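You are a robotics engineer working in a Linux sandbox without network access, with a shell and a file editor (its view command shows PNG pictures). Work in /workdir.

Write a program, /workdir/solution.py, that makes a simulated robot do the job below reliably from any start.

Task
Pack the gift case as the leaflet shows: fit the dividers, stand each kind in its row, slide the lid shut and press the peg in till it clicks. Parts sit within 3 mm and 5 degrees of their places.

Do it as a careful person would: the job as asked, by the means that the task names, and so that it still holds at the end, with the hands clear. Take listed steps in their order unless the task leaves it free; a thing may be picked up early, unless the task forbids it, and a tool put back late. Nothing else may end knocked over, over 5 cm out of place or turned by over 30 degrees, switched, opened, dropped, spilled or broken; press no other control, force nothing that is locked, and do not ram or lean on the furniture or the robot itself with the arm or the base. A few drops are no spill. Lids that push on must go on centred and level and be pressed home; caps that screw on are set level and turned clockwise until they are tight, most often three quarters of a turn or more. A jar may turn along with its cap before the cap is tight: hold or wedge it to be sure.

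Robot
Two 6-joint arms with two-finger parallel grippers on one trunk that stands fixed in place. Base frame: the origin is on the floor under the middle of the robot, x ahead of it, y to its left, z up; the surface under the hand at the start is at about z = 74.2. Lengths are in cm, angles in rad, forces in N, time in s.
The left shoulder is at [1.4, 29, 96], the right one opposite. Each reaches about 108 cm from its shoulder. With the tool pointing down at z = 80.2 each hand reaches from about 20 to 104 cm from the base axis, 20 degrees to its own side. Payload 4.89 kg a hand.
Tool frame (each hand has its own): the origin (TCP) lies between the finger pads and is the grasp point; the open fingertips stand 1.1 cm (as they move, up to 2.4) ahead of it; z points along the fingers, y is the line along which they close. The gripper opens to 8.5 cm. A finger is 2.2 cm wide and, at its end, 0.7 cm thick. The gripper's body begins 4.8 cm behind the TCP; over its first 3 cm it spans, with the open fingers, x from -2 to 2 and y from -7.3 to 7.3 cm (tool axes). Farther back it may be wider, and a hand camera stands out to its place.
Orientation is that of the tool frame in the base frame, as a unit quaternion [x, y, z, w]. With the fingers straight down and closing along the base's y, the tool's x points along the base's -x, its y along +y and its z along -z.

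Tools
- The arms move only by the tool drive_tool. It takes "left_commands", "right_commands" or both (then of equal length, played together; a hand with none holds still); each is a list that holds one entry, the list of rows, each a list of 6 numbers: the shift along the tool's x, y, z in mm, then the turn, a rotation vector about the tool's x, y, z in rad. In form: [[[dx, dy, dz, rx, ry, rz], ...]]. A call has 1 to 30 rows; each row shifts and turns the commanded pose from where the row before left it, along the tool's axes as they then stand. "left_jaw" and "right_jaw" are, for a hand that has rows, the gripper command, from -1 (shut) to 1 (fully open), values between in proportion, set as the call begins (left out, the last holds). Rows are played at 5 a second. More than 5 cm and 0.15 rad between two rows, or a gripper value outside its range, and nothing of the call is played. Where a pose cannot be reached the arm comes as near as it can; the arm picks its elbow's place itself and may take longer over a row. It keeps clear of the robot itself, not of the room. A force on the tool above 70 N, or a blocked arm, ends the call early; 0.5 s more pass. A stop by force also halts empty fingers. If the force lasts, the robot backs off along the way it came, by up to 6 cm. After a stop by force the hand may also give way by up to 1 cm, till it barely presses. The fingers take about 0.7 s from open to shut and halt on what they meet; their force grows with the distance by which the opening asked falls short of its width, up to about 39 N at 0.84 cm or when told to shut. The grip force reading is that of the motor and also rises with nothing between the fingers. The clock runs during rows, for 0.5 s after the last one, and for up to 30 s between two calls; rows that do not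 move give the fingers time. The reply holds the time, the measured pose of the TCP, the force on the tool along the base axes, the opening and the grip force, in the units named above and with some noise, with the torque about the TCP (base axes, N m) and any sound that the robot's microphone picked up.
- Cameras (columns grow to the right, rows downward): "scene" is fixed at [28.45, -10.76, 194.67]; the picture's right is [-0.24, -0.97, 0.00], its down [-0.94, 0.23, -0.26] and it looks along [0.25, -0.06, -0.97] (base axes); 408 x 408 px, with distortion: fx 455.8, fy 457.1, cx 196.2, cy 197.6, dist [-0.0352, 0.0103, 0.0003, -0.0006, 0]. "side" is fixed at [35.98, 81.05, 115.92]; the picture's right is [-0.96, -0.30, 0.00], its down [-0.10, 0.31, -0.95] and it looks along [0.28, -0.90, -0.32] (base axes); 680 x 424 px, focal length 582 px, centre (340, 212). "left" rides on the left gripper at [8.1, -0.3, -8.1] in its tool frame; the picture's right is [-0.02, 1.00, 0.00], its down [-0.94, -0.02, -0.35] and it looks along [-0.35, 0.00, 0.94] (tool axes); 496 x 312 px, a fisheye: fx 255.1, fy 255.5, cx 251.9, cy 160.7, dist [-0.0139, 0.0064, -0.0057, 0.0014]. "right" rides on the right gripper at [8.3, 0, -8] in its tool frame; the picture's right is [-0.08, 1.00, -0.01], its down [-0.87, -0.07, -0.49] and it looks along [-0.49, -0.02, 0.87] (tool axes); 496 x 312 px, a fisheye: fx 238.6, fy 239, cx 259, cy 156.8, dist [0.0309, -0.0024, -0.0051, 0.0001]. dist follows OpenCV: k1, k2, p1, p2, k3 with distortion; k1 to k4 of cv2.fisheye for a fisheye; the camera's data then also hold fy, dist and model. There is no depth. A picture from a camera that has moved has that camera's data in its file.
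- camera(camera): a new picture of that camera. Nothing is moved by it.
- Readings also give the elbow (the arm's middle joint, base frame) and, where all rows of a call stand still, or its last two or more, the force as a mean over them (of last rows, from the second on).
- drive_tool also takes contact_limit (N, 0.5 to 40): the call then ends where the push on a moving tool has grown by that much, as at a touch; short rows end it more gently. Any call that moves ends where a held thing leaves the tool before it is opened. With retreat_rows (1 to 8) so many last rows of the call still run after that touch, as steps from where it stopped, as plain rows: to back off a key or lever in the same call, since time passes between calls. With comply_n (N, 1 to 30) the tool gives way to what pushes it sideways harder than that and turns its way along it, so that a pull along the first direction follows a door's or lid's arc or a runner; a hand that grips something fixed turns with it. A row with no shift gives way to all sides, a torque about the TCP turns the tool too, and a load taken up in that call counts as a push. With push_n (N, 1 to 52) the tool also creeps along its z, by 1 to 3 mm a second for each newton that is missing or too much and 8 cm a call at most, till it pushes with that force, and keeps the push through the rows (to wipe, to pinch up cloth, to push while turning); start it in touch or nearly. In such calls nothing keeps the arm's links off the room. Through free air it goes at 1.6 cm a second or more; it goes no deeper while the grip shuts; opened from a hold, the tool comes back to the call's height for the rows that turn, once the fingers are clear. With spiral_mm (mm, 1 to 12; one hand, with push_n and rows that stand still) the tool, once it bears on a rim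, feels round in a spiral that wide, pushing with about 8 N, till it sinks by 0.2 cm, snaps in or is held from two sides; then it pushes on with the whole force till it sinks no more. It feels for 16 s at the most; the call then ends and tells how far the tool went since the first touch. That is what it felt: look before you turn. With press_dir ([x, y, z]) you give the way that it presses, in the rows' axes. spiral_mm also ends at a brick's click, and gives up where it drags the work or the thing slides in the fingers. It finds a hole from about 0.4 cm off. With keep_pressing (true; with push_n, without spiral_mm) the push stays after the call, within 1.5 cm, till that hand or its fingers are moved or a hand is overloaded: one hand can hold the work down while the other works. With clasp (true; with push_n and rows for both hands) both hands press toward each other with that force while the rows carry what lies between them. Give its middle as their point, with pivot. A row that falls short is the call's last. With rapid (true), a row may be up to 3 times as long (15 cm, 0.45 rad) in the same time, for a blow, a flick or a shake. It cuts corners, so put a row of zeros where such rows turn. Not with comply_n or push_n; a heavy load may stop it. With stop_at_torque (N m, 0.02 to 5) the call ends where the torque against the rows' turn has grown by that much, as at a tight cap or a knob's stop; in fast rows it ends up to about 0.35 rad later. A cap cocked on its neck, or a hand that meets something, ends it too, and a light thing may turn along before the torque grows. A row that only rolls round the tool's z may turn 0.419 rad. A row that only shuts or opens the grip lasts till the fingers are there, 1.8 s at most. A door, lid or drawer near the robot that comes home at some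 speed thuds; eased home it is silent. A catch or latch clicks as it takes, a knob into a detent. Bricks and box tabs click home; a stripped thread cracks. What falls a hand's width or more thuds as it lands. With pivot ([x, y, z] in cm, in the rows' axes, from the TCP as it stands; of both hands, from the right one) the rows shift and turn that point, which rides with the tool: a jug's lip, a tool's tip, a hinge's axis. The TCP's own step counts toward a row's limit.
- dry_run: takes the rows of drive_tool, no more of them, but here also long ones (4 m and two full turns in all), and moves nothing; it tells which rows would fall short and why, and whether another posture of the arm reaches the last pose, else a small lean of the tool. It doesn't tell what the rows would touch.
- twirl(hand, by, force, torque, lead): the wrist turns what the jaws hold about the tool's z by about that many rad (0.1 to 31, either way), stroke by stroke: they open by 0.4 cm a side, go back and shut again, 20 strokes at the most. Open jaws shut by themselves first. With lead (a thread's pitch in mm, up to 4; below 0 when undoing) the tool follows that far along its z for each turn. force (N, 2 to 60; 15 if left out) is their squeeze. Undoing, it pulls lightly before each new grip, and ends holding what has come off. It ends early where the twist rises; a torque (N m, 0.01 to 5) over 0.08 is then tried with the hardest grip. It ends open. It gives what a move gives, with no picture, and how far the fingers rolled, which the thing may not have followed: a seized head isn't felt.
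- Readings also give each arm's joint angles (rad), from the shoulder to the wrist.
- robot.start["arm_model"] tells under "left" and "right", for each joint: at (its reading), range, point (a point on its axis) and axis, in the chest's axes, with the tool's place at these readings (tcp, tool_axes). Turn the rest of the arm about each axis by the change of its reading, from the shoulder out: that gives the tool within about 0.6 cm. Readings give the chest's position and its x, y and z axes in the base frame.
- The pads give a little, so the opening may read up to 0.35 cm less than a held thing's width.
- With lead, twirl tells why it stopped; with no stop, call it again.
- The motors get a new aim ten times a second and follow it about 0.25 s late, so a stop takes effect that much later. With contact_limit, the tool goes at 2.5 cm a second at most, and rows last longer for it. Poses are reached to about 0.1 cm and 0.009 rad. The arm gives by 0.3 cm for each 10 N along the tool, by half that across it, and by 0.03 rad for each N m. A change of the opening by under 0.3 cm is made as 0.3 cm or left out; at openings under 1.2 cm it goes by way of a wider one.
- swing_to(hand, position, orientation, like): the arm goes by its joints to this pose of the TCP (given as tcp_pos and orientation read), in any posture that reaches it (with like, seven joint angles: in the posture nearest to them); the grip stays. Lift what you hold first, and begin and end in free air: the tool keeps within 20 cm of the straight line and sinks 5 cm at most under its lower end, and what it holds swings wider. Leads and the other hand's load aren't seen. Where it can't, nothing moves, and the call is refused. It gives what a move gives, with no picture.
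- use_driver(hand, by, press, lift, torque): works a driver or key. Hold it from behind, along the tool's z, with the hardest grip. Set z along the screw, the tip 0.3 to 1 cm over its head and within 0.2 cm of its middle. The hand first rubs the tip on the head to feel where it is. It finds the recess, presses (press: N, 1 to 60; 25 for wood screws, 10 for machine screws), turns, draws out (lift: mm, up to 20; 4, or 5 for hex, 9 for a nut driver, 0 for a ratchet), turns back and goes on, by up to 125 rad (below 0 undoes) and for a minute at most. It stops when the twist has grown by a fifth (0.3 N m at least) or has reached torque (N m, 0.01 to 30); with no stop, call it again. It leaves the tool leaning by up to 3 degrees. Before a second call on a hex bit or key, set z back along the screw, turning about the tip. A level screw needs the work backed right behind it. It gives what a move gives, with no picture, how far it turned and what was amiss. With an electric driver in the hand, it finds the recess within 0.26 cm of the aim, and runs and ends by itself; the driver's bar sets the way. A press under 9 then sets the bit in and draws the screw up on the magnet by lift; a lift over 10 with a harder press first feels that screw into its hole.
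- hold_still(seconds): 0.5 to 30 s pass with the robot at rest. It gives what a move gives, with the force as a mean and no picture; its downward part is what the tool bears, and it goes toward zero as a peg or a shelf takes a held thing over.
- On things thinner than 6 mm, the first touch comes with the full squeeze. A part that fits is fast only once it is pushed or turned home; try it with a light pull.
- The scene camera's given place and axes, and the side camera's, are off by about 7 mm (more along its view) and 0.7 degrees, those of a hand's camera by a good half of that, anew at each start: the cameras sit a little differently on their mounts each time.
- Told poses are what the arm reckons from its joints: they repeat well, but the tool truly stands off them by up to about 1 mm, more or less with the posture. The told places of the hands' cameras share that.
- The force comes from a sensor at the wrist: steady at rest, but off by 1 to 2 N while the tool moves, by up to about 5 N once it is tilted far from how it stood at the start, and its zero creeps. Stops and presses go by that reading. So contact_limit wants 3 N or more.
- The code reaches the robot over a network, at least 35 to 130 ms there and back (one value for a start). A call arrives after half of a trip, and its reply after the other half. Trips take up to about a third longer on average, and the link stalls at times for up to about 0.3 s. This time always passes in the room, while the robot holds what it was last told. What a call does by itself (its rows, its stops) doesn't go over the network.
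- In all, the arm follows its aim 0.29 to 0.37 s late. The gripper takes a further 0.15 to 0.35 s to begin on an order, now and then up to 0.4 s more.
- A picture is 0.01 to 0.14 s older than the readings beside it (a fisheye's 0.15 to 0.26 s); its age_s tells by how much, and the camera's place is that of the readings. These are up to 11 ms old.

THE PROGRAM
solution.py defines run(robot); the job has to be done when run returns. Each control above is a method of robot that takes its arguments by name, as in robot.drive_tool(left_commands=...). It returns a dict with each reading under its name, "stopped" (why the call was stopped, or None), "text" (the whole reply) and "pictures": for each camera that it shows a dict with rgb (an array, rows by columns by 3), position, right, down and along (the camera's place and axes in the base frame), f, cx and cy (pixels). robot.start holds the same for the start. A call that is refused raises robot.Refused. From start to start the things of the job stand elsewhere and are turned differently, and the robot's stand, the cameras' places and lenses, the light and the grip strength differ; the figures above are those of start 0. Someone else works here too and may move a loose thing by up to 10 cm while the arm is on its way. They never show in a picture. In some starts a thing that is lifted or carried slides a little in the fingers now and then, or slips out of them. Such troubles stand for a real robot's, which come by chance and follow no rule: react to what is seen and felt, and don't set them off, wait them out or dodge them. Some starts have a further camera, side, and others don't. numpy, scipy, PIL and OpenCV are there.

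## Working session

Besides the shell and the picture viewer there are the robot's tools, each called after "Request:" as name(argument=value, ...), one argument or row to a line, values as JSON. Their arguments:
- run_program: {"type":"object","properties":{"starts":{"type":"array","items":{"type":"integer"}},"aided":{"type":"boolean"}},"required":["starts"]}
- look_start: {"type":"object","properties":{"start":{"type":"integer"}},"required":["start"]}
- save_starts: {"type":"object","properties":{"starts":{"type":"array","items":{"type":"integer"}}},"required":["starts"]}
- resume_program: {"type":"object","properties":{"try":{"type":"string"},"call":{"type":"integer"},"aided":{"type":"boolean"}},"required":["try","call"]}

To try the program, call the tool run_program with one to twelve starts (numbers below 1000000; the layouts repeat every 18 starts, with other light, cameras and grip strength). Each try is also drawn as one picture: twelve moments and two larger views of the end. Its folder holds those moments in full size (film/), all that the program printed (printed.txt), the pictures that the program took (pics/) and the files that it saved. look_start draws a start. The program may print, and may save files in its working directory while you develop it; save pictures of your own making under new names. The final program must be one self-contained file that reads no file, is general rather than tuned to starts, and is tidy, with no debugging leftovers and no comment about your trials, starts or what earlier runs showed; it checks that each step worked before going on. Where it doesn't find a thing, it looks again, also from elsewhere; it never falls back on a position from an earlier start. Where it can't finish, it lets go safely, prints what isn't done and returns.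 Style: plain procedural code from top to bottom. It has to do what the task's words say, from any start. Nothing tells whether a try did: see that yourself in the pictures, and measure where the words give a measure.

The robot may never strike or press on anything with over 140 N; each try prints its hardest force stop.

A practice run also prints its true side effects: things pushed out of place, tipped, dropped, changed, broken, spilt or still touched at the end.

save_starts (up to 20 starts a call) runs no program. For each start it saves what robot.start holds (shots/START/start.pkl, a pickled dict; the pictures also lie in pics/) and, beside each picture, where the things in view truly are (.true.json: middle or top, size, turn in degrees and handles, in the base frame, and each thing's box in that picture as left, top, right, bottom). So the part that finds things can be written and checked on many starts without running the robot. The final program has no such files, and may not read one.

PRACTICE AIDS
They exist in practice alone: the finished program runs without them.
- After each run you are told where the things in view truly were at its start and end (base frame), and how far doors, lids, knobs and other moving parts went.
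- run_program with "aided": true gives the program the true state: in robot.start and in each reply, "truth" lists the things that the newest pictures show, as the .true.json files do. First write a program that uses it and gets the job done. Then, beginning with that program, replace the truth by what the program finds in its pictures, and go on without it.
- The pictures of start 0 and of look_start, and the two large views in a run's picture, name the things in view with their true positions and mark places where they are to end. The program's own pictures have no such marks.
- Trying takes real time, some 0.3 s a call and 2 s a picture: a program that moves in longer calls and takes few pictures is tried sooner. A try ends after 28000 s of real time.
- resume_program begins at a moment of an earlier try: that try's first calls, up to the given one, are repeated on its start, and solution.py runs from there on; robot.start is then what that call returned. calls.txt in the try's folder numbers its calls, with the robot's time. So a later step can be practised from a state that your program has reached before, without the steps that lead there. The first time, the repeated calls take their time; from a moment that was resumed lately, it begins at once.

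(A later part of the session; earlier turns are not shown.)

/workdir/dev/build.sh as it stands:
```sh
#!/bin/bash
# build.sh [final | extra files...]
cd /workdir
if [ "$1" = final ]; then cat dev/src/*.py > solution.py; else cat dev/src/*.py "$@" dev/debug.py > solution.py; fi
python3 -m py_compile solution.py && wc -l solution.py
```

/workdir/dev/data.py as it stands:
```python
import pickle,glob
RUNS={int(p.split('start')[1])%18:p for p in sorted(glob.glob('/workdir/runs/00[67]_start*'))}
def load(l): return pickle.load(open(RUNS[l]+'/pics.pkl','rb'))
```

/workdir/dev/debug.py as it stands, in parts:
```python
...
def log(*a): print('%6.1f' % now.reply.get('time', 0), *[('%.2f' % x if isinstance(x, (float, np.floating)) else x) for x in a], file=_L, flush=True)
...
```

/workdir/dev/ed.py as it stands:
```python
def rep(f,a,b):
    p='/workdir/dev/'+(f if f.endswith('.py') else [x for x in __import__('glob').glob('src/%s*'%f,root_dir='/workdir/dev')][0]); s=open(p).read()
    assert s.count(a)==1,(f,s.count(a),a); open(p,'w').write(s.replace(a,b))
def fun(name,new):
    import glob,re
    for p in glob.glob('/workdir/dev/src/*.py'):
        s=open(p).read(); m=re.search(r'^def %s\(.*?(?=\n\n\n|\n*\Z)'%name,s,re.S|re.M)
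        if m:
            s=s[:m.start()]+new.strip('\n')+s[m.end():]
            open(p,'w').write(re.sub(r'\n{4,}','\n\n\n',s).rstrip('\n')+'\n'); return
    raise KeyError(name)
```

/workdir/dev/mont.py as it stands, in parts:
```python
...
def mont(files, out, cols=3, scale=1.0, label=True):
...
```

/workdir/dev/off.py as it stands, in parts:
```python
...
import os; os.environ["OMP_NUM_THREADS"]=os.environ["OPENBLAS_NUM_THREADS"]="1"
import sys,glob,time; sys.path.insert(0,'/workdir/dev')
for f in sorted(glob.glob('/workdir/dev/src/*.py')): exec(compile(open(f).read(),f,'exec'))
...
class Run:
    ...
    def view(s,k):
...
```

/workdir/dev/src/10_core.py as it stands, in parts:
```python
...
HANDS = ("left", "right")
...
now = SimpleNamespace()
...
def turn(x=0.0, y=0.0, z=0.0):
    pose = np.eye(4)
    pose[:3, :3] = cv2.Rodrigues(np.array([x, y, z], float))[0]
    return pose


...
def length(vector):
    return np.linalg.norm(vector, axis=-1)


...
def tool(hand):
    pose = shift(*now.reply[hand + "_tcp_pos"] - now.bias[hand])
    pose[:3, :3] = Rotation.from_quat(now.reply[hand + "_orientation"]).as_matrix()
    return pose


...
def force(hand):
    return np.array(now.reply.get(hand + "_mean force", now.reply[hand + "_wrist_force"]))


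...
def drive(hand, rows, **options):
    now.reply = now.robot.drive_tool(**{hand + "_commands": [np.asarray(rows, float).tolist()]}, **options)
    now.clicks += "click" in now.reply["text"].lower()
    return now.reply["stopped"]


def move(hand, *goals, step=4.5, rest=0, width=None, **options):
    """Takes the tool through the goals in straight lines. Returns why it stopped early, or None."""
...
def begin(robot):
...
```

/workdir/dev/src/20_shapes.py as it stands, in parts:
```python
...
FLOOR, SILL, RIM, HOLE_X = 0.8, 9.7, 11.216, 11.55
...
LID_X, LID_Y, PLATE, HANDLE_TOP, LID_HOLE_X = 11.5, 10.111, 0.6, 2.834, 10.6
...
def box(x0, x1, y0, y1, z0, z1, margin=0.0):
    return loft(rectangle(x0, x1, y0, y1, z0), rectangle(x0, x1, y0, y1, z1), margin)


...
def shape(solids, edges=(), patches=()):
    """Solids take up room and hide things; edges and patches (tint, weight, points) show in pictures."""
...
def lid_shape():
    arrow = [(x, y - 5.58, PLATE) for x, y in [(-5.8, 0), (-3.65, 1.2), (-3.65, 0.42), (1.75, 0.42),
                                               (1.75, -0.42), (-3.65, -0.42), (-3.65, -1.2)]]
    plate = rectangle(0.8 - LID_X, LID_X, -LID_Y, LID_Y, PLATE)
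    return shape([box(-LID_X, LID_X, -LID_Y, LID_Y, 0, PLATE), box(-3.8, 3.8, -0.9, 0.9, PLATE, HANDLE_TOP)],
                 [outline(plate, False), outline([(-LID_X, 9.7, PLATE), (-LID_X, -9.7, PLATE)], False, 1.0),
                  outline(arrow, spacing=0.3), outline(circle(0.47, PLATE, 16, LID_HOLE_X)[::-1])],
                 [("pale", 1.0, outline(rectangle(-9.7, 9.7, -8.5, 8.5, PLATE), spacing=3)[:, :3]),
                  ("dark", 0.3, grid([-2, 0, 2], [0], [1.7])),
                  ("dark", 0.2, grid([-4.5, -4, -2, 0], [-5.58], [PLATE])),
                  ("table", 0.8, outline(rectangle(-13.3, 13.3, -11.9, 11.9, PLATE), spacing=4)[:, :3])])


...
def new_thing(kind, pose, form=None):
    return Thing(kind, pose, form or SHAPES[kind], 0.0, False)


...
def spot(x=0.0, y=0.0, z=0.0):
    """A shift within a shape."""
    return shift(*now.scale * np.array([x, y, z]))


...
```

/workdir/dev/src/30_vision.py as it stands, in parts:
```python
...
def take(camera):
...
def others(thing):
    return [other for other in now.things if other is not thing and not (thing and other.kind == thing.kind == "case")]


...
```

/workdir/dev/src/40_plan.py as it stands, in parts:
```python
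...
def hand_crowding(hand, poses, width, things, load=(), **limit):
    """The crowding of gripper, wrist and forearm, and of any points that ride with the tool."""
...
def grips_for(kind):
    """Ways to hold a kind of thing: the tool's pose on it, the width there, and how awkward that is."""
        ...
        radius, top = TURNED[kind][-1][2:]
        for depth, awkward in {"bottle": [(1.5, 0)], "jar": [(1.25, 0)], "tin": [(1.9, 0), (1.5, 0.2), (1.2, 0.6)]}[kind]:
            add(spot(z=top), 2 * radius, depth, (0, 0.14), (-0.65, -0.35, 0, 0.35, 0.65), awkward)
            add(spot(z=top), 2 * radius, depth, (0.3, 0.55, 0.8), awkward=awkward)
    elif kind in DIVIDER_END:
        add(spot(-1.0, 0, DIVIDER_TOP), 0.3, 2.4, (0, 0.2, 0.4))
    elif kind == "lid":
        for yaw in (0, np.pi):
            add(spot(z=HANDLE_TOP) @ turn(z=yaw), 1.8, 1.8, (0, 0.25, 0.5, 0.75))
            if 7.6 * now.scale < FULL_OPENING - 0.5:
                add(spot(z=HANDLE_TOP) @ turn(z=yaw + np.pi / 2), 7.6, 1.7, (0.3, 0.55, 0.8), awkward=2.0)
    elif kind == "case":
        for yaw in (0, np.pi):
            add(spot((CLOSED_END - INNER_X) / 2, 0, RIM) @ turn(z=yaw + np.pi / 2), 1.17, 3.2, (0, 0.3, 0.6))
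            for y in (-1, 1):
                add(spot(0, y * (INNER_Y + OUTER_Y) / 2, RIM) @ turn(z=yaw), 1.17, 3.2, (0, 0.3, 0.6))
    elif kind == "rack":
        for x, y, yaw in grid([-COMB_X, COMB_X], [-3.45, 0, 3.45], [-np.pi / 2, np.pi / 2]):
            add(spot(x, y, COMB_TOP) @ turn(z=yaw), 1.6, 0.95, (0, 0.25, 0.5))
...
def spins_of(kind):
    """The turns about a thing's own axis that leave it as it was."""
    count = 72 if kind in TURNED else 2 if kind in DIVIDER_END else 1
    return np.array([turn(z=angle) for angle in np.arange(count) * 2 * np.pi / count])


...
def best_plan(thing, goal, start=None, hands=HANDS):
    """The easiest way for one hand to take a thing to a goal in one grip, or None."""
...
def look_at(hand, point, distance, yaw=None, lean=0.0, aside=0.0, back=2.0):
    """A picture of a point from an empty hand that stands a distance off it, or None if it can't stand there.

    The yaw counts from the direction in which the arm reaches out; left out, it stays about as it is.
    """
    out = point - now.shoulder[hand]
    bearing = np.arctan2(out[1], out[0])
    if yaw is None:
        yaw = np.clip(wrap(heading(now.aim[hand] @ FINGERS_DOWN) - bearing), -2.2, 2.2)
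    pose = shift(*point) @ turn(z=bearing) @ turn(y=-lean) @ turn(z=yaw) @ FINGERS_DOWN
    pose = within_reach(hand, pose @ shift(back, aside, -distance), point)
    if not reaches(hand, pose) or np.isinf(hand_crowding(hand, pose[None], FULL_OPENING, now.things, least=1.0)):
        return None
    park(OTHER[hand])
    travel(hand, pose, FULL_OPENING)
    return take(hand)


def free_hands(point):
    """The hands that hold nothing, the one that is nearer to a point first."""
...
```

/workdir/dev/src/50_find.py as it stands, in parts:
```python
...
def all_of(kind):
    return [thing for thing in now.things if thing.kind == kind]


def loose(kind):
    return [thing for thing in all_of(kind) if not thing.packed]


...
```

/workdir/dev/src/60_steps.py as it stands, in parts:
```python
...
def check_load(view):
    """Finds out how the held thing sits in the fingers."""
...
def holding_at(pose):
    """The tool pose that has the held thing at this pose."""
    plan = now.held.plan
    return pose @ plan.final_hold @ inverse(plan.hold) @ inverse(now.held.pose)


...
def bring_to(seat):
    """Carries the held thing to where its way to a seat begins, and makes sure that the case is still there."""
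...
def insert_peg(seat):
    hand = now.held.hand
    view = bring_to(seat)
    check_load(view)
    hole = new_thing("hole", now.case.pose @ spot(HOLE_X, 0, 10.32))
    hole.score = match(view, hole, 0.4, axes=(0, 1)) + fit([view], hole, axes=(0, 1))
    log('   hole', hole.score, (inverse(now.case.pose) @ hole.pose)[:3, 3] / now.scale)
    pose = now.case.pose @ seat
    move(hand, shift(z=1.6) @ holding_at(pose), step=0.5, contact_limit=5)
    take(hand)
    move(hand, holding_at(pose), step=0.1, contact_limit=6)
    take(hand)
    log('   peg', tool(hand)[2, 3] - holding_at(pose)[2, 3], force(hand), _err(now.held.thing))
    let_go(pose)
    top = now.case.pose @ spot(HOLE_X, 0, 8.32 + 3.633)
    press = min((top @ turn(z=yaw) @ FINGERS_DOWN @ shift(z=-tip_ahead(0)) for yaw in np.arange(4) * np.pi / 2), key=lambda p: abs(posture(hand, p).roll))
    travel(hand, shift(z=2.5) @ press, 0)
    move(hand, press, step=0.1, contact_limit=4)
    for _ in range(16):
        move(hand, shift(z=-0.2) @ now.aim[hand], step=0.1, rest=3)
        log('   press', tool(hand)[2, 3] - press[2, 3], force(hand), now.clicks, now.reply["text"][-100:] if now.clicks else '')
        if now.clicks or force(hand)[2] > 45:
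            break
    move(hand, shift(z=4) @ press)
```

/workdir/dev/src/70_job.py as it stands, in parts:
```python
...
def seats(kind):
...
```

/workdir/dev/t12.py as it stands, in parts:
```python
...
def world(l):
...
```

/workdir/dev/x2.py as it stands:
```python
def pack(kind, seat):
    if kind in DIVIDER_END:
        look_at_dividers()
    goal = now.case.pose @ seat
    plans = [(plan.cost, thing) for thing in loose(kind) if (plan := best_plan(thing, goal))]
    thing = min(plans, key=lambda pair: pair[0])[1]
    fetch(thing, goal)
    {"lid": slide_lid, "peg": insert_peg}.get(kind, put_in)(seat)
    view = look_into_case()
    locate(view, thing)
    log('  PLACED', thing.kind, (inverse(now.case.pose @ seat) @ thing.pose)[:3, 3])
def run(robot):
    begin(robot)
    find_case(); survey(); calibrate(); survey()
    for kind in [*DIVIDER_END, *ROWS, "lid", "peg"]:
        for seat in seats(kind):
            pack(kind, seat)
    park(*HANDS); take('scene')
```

View /workdir/v/a.png

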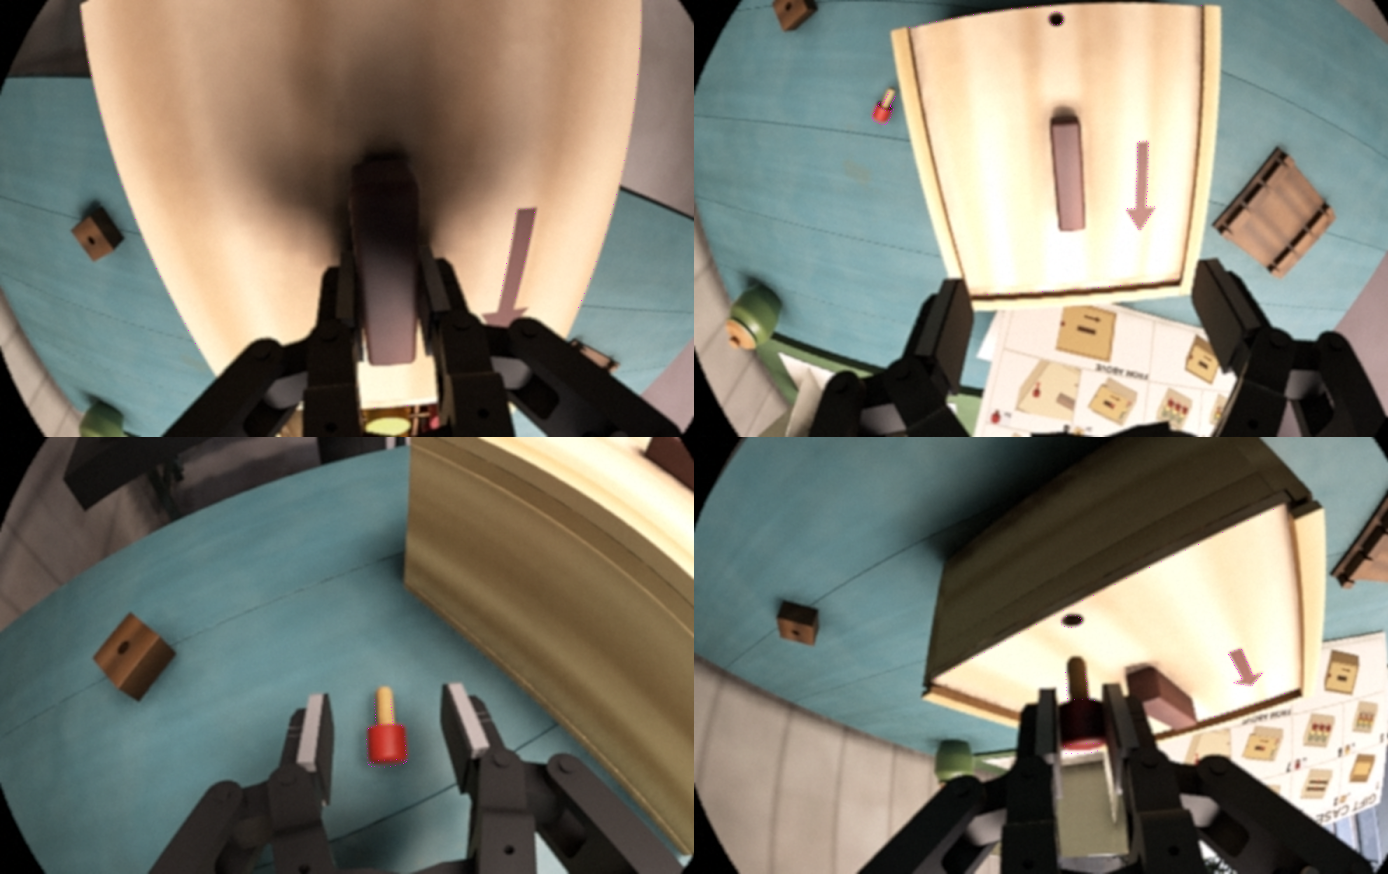

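```bash
cd /workdir && cat > dev/resume.py <<'E'
# usage: resume.py RUN PIC -> writes dev/x_state.py (defines restore(robot)); prints the call number
exec(open('/workdir/dev/off.py').read())
import base64,zlib
R=Run(sys.argv[1]); k=int(sys.argv[2]); st=dict(R.pics[k]['state']); st['start']={a:R.d['start'][a] for a in ('arm_model','chest position')}
open('/workdir/dev/x_state.py','w').write('''
def restore(robot):
    import base64, zlib, pickle
    st = pickle.loads(zlib.decompress(base64.b64decode(%r)))
    robot.start.update(st['start']); begin(robot)
    for key in ('scale', 'table', 'table_edges', 'table_colour', 'camera_fix', 'bias'): setattr(now, key, st[key])
    for kind, pose, packed, form in st['things']:
        now.things.append(new_thing(kind, pose, form)); now.things[-1].packed = packed
    now.case = all_of('case')[0]; now.aim = {h: tool(h) for h in HANDS}
'''%base64.b64encode(zlib.compress(pickle.dumps(st))))
print('call',int(os.path.basename(R.files[k]).split('_')[0])-1)
E
python3 dev/resume.py 011_start0 89
cat > /tmp/e.py <<'E'
import sys; sys.path.insert(0,'/workdir/dev')
from ed import *
rep('60','''    view = bring_to(seat)
    check_load(view)
''','''    view = bring_to(seat)
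''')
rep('60','spot(HOLE_X, 0, 10.32))','spot(HOLE_X, 0, 10.37))')
rep('40','turn(z=yaw), 1.8, 1.8,','turn(z=yaw), 2.0, 1.8,')
rep('40','if 7.6 * now.scale','if 7.8 * now.scale'); rep('40','np.pi / 2), 7.6, 1.7','np.pi / 2), 7.8, 1.7')
rep('20','box(-3.8, 3.8, -0.9, 0.9, PLATE','box(-3.9, 3.9, -1, 1, PLATE')
E
python3 /tmp/e.py
cat > dev/x3.py <<'E'
def run(robot):
    restore(robot); pack("peg", seats("peg")[0])
E
dev/build.sh dev/x2.py dev/x_state.py dev/x3.py
```

```text
call 584
1406 solution.py
```

```bash
cd /workdir && grep -n camera runs/011_start0/calls.txt | sed -n 89,91p; ls runs/011_start0/pics/*.png | tail -8 | tr '\n' ' '; sed -i "s/^print('call'.*/print('call',[int(l.split()[0]) for l in open(R.path+'\/calls.txt') if 'camera' in l][k]-1)/" dev/resume.py; python3 dev/resume.py 011_start0 89
```

```text
531:531 936.0 s camera
535:535 942.6 s camera
540:540 951.3 s camera
runs/011_start0/pics/581_right.png runs/011_start0/pics/585_right.png runs/011_start0/pics/591_right.png runs/011_start0/pics/600_right.png runs/011_start0/pics/603_right.png runs/011_start0/pics/606_right.png runs/011_start0/pics/633_right.png runs/011_start0/pics/637_scene.png call 534
```

Request:
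resume_program(
  try="runs/011_start0",
  call=534,
  aided=true,
)

```text
start 0: the program ran to its end; ended at 1021 s after 50 calls; force stops 0; side effects: none; picture: runs/012_start0/film.png
truly, at the start (base frame, cm): pine gift case middle [68.7, -19.2, 80.1], turned -174.0 degrees; long divider middle [72.9, 13.4, 77.5], turned 59.0 degrees; short divider middle [79.1, 9.7, 77.5], turned 59.0 degrees; long divider middle [76.0, 11.6, 77.5], turned 59.0 degrees; short divider middle [82.2, 7.8, 77.5], turned 59.0 degrees; small oil bottle middle [56.7, -40.6, 78.7], turned -120.0 degrees; small oil bottle middle [54.6, 10.3, 78.7], turned -176.0 degrees; small oil bottle middle [49.4, -60.1, 78.7], turned -92.0 degrees; small honey jar middle [47.7, -25.6, 78.4], turned 116.0 degrees; small honey jar middle [62.3, -1.0, 78.4], turned -65.0 degrees; small honey jar middle [49.3, 2.5, 78.4], turned -4.0 degrees; round paprika tin middle [62.3, 11.6, 78.4], turned -122.0 degrees; round paprika tin middle [48.4, -8.0, 78.4], turned 81.0 degrees; round paprika tin middle [56.5, 24.1, 78.4], turned -169.0 degrees; sliding lid middle [73.6, -56.2, 75.7], turned 161.0 degrees; red locking peg middle [64.1, -38.5, 75.2], turned -110.0 degrees
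truly, at the end (base frame, cm): pine gift case middle [68.7, -19.2, 80.1], turned -174.0 degrees; long divider middle [68.7, -15.8, 77.7], turned 6.0 degrees; short divider middle [72.7, -18.8, 77.7], turned 96.0 degrees; long divider middle [69.4, -22.6, 77.7], turned 6.0 degrees; short divider middle [65.3, -19.6, 77.7], turned -84.0 degrees; small oil bottle middle [77.2, -25.2, 79.5], turned -164.0 degrees; small oil bottle middle [69.7, -25.9, 79.5], turned 144.0 degrees; small oil bottle middle [62.2, -26.8, 79.5], turned -131.0 degrees; small honey jar middle [76.5, -18.5, 79.3], turned -179.0 degrees; small honey jar middle [69.0, -19.2, 79.3], turned -64.0 degrees; small honey jar middle [61.6, -19.8, 79.3], turned -3.0 degrees; round paprika tin middle [68.3, -12.2, 79.3], turned -162.0 degrees; round paprika tin middle [75.8, -11.6, 79.3], turned 91.0 degrees; round paprika tin middle [60.7, -12.9, 79.3], turned 147.0 degrees; sliding lid middle [68.1, -19.2, 85.9], turned -174.0 degrees; red locking peg middle [64.3, -22.7, 86.0], turned 71.0 degrees
```

```bash
cd /workdir && grep -v press runs/012_start0/log.txt | cut -c1-170; cat > dev/t15.py <<'E'
exec(open('/workdir/dev/off.py').read())
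fs=sorted(glob.glob('runs/012_start0/pics/*.png')); print(fs)
mont([cv2.imread(f)[60:260,150:400] for f in fs[-4:-1]],'v/a.png',3,2)
E
python3 dev/t15.py
```

```text
 942.5 FETCH peg [ 62.73 -37.21]
 945.5   locate peg right pic 0 True 3.23 err [0.09 0.08 0.04] tilt 90.0/92
 954.3   locate peg right pic 1 True 3.14 err [0.11 0.11 0.04] tilt 90.0/92
 960.7  fetched peg right cost 2.60 w 1.89 1.88 slack 2.40 hold [ 0.9  -0.    4.27] lean 0.55
 967.7   case check 0.63 [0.18 0.04 0.  ] err [0.18 0.03 0.11] tilt 0.2/2
 967.7    hole 1.70 [11.53 -0.05 10.37]
 974.3    peg 1.11 [-0.69 -2.29 -0.72] err [ 0.18 -0.06  0.05] tilt 0.2/2
1021.0   case right pic 5 0.92 err [0.07 0.06 0.07] yaw -0.3 tilt 0.0/0
1021.0   locate peg right pic 5 False 1.70 err [-7.3   2.39 -0.06] tilt 0.0/92
1021.0   PLACED peg [ 0.06 -0.    0.  ]
1021.0 END cpu 0.99
['runs/012_start0/pics/590_right.png', 'runs/012_start0/pics/596_right.png', 'runs/012_start0/pics/605_right.png', 'runs/012_start0/pics/608_right.png', 'runs/012_start0/pics/611_right.png', 'runs/012_start0/pics/638_right.png']
```

View /workdir/v/a.png

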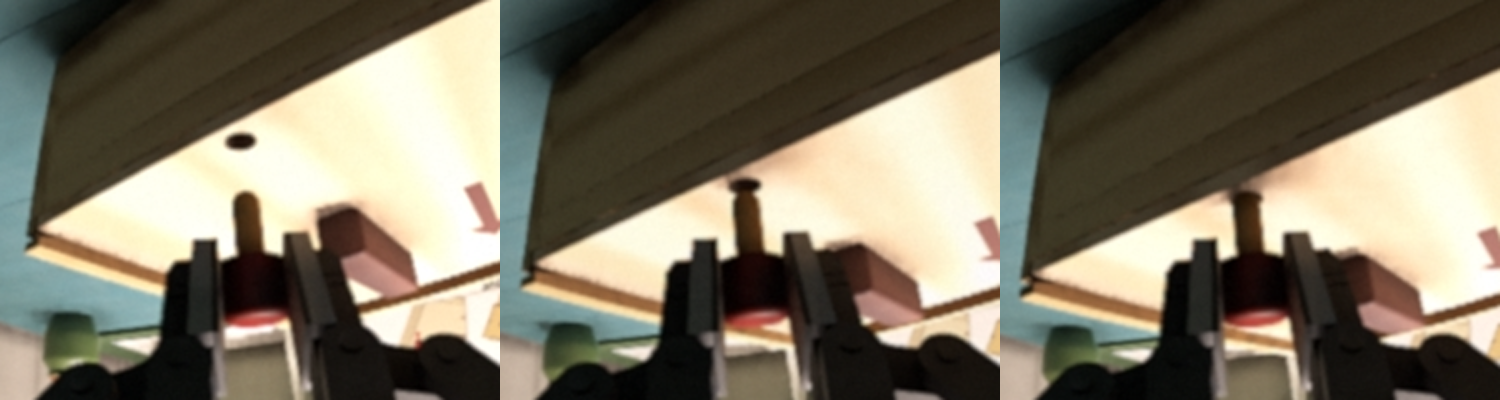

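```bash
cd /workdir && ls runs | tail -3 && cat > /tmp/e.py <<'E'
import sys; sys.path.insert(0,'/workdir/dev')
from ed import *
rep('60','''    take(hand)
    move(hand, holding_at(pose), step=0.1, contact_limit=6)
    take(hand)
''','''    move(hand, holding_at(pose), step=0.1, contact_limit=4)
    log('   peg', tool(hand)[2, 3] - holding_at(pose)[2, 3], force(hand))
    if tool(hand)[2, 3] - holding_at(pose)[2, 3] > 0.3:
        drive(hand, [[0] * 6] * 3, push_n=8, spiral_mm=4, press_dir=list(-tool(hand)[2, :3]))
        log(now.reply['text'])
        now.aim[hand] = tool(hand)
    take(hand)
''')
E
python3 /tmp/e.py; dev/build.sh dev/x2.py dev/x_state.py dev/x3.py
```

```text
011_start4
011_start8
012_start0
1410 solution.py
```

Request:
resume_program(
  try="runs/011_start0",
  call=534,
  aided=true,
)

```text
start 0: the program ran to its end; ended at 1022 s after 47 calls; force stops 0; side effects: none; picture: runs/013_start0/film.png
truly, at the start (base frame, cm): pine gift case middle [68.7, -19.2, 80.1], turned -174.0 degrees; long divider middle [72.9, 13.4, 77.5], turned 59.0 degrees; short divider middle [79.1, 9.7, 77.5], turned 59.0 degrees; long divider middle [76.0, 11.6, 77.5], turned 59.0 degrees; short divider middle [82.2, 7.8, 77.5], turned 59.0 degrees; small oil bottle middle [56.7, -40.6, 78.7], turned -120.0 degrees; small oil bottle middle [54.6, 10.3, 78.7], turned -176.0 degrees; small oil bottle middle [49.4, -60.1, 78.7], turned -92.0 degrees; small honey jar middle [47.7, -25.6, 78.4], turned 116.0 degrees; small honey jar middle [62.3, -1.0, 78.4], turned -65.0 degrees; small honey jar middle [49.3, 2.5, 78.4], turned -4.0 degrees; round paprika tin middle [62.3, 11.6, 78.4], turned -122.0 degrees; round paprika tin middle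 [48.4, -8.0, 78.4], turned 81.0 degrees; round paprika tin middle [56.5, 24.1, 78.4], turned -169.0 degrees; sliding lid middle [73.6, -56.2, 75.7], turned 161.0 degrees; red locking peg middle [64.1, -38.5, 75.2], turned -110.0 degrees
truly, at the end (base frame, cm): pine gift case middle [68.7, -19.2, 80.1], turned -174.0 degrees; sliding lid middle [68.0, -19.2, 85.9], turned -174.0 degrees; red locking peg middle [57.0, -20.3, 84.8], turned 160.0 degrees; divider stand middle [78.2, 11.8, 75.3], turned -121.0 degrees; leaflet middle [104.1, -8.4, 88.2], turned -112.0 degrees; peg block middle [51.0, -49.6, 75.4], turned -66.0 degrees
```

```bash
cd /workdir && cat runs/013_start0/log.txt | grep -v '^left_\|^chest\|elbow\|joint' | cut -c1-260 | tail -45
```

```text
 942.5 FETCH peg [ 62.73 -37.21]
 945.5   locate peg right pic 0 True 3.22 err [0.09 0.09 0.04] tilt 90.0/92
 954.2   locate peg right pic 1 True 3.11 err [0.1  0.13 0.04] tilt 90.0/92
 961.4  fetched peg right cost 2.60 w 1.89 1.84 slack 2.40 hold [ 0.9  -0.    4.27] lean 0.55
 970.1   case check 0.61 [0.2  0.04 0.  ] err [0.16 0.02 0.07] tilt 0.1/2
 970.1    hole 1.70 [11.51 -0.05 10.37]
 975.5    peg 0.37 [-0.1 -2.2 -0.5]
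 975.5    STOP stopped in row 3 (right hand): it sank and bears again, or is held from two sides; the commanded pose is now the measured one [-0.7 -2.  -0.6]
 978.5 time: 978.5
right_tcp_pos: [55.48, -19.62, 87.8]
right_orientation: [0.243, 0.93, -0.068, 0.268]
right_wrist_force: [-0.7, -2.0, -0.6]
right_mean force: [-0.87, -1.96, 4.23]
right_torque: [0.24, -0.12, 0.19]
right_width: 1.84
right_grip_force: 38.5
the right tool went since the first touch: [-0.02, 0.0, -0.58]
stopped in row 3 (right hand): it sank and bears again, or is held from two sides; the commanded pose is now the measured one
 979.6    peg -0.31 [-0.02 -2.09 -1.4 ] err [ 0.1  -0.02  0.05] tilt 0.5/1
 993.7    press 0.70 [-0.08 -0.49  4.99] 0 
 995.5    press 0.67 [-0.31 -0.85  9.21] 0 
 997.4    press 0.61 [-1.   -1.11 11.72] 0 
 999.2    press 0.53 [-0.7  -1.28 16.05] 0 
1001.0    press 0.49 [-0.97 -1.87 17.9 ] 0 
1001.0    SOUND heard snap
1002.9    press 0.11 [-0.56 -2.07 14.65] 0 
1004.7    press -0.03 [-0.9  -2.55 15.88] 0 
1006.6    press -0.04 [-2.07 -2.99 20.67] 0 
1008.6    press -0.05 [-3.09 -3.35 25.33] 0 
1010.5    press -0.05 [-4.2  -3.56 30.09] 0 
1012.3    press -0.06 [-5.23 -3.89 34.8 ] 0 
1014.1    press -0.06 [-6.25 -4.23 39.37] 0 
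1016.0    press -0.07 [-7.31 -4.46 44.03] 0 
1017.9    press -0.07 [-8.33 -4.77 48.73] 0 
1022.3   case right pic 4 0.89 err [0.01 0.06 0.07] yaw -0.4 tilt 0.0/0
1022.3   locate peg right pic 4 True 2.71 err [0.18 0.01 1.14] tilt 0.0/0
1022.3   PLACED peg [-0.19  0.02  0.  ]
1022.3 END cpu 0.94
```

```bash
cd /workdir && cat > dev/t16.py <<'E'
__name__='x'; exec(open('/workdir/dev/t12.py').read())
R=Run('011_start8'); v=R.view(len(R.pics)-1)
t=loose('tin')[0]; print([u.pose[:2,3] for u in loose('tin')], [(u.pose[:2,3],u.shape.size) for u in all_of('clutter')])
grips,widths,awk=grips_for('tin'); holds=spins_of('tin')@grips[:,None]
for seat in seats('tin')[:2]:
  goal=now.case.pose@seat
  for least in (0.2,0.15,0.1,0.05):
    r=[]
    for g in range(len(grips)):
        c=hand_crowding('right',goal@holds[g],widths[g]+.4,[u for u in others(t) if length((u.pose-goal)[:3,3])>1],least=least)
        if np.isfinite(c).any(): r.append((g,int(np.isfinite(c).sum())))
    print(least,r)
  print([ [bool(best_plan(u,u.pose,hands=[h])),bool(best_plan(u,goal,goal,hands=[h]))] for u in loose('tin') for h in HANDS])
world(11); p=all_of('peg')[0]; print(p.pose, length(p.pose[:2,3]-now.shoulder['right'][:2]), [(u.kind,u.pose[:2,3]) for u in now.things if u.kind in('lid','leaflet')])
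E
python3 dev/t16.py
```

```text
Traceback (most recent call last):
  File "/workdir/dev/t16.py", line 3, in <module>
    t=loose('tin')[0]; print([u.pose[:2,3] for u in loose('tin')], [(u.pose[:2,3],u.shape.size) for u in all_of('clutter')])
      ~~~~~~~~~~~~^^^
IndexError: list index out of range
```

```bash
cd /workdir && wc -l dev/src/* dev/*.py && cat dev/build.sh
```

```text
   211 dev/src/10_core.py
   197 dev/src/20_shapes.py
   264 dev/src/30_vision.py
   228 dev/src/40_plan.py
   138 dev/src/50_find.py
    92 dev/src/55_locate.py
   181 dev/src/60_steps.py
    12 dev/src/70_job.py
    49 dev/base0.py
     3 dev/data.py
    58 dev/debug.py
    11 dev/ed.py
    39 dev/m1.py
    13 dev/m2.py
    30 dev/m3.py
    35 dev/meas.py
    16 dev/mont.py
    47 dev/off.py
     6 dev/rec.py
    15 dev/resume.py
    12 dev/t1.py
    17 dev/t10.py
    17 dev/t11.py
    36 dev/t12.py
    18 dev/t13.py
    14 dev/t14.py
     3 dev/t15.py
    14 dev/t16.py
    17 dev/t2.py
     6 dev/t2p.py
    29 dev/t3.py
    23 dev/t4.py
    13 dev/t5.py
    19 dev/t6.py
    10 dev/t7.py
    40 dev/t8.py
    23 dev/t9.py
    20 dev/tr.py
     3 dev/x1.py
    18 dev/x2.py
     2 dev/x3.py
     9 dev/x_state.py
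  2008 total
#!/bin/bash
# build.sh [final | extra files...]
cd /workdir
if [ "$1" = final ]; then cat dev/src/*.py > solution.py; else cat dev/src/*.py "$@" dev/debug.py > solution.py; fi
python3 -m py_compile solution.py && wc -l solution.py
```

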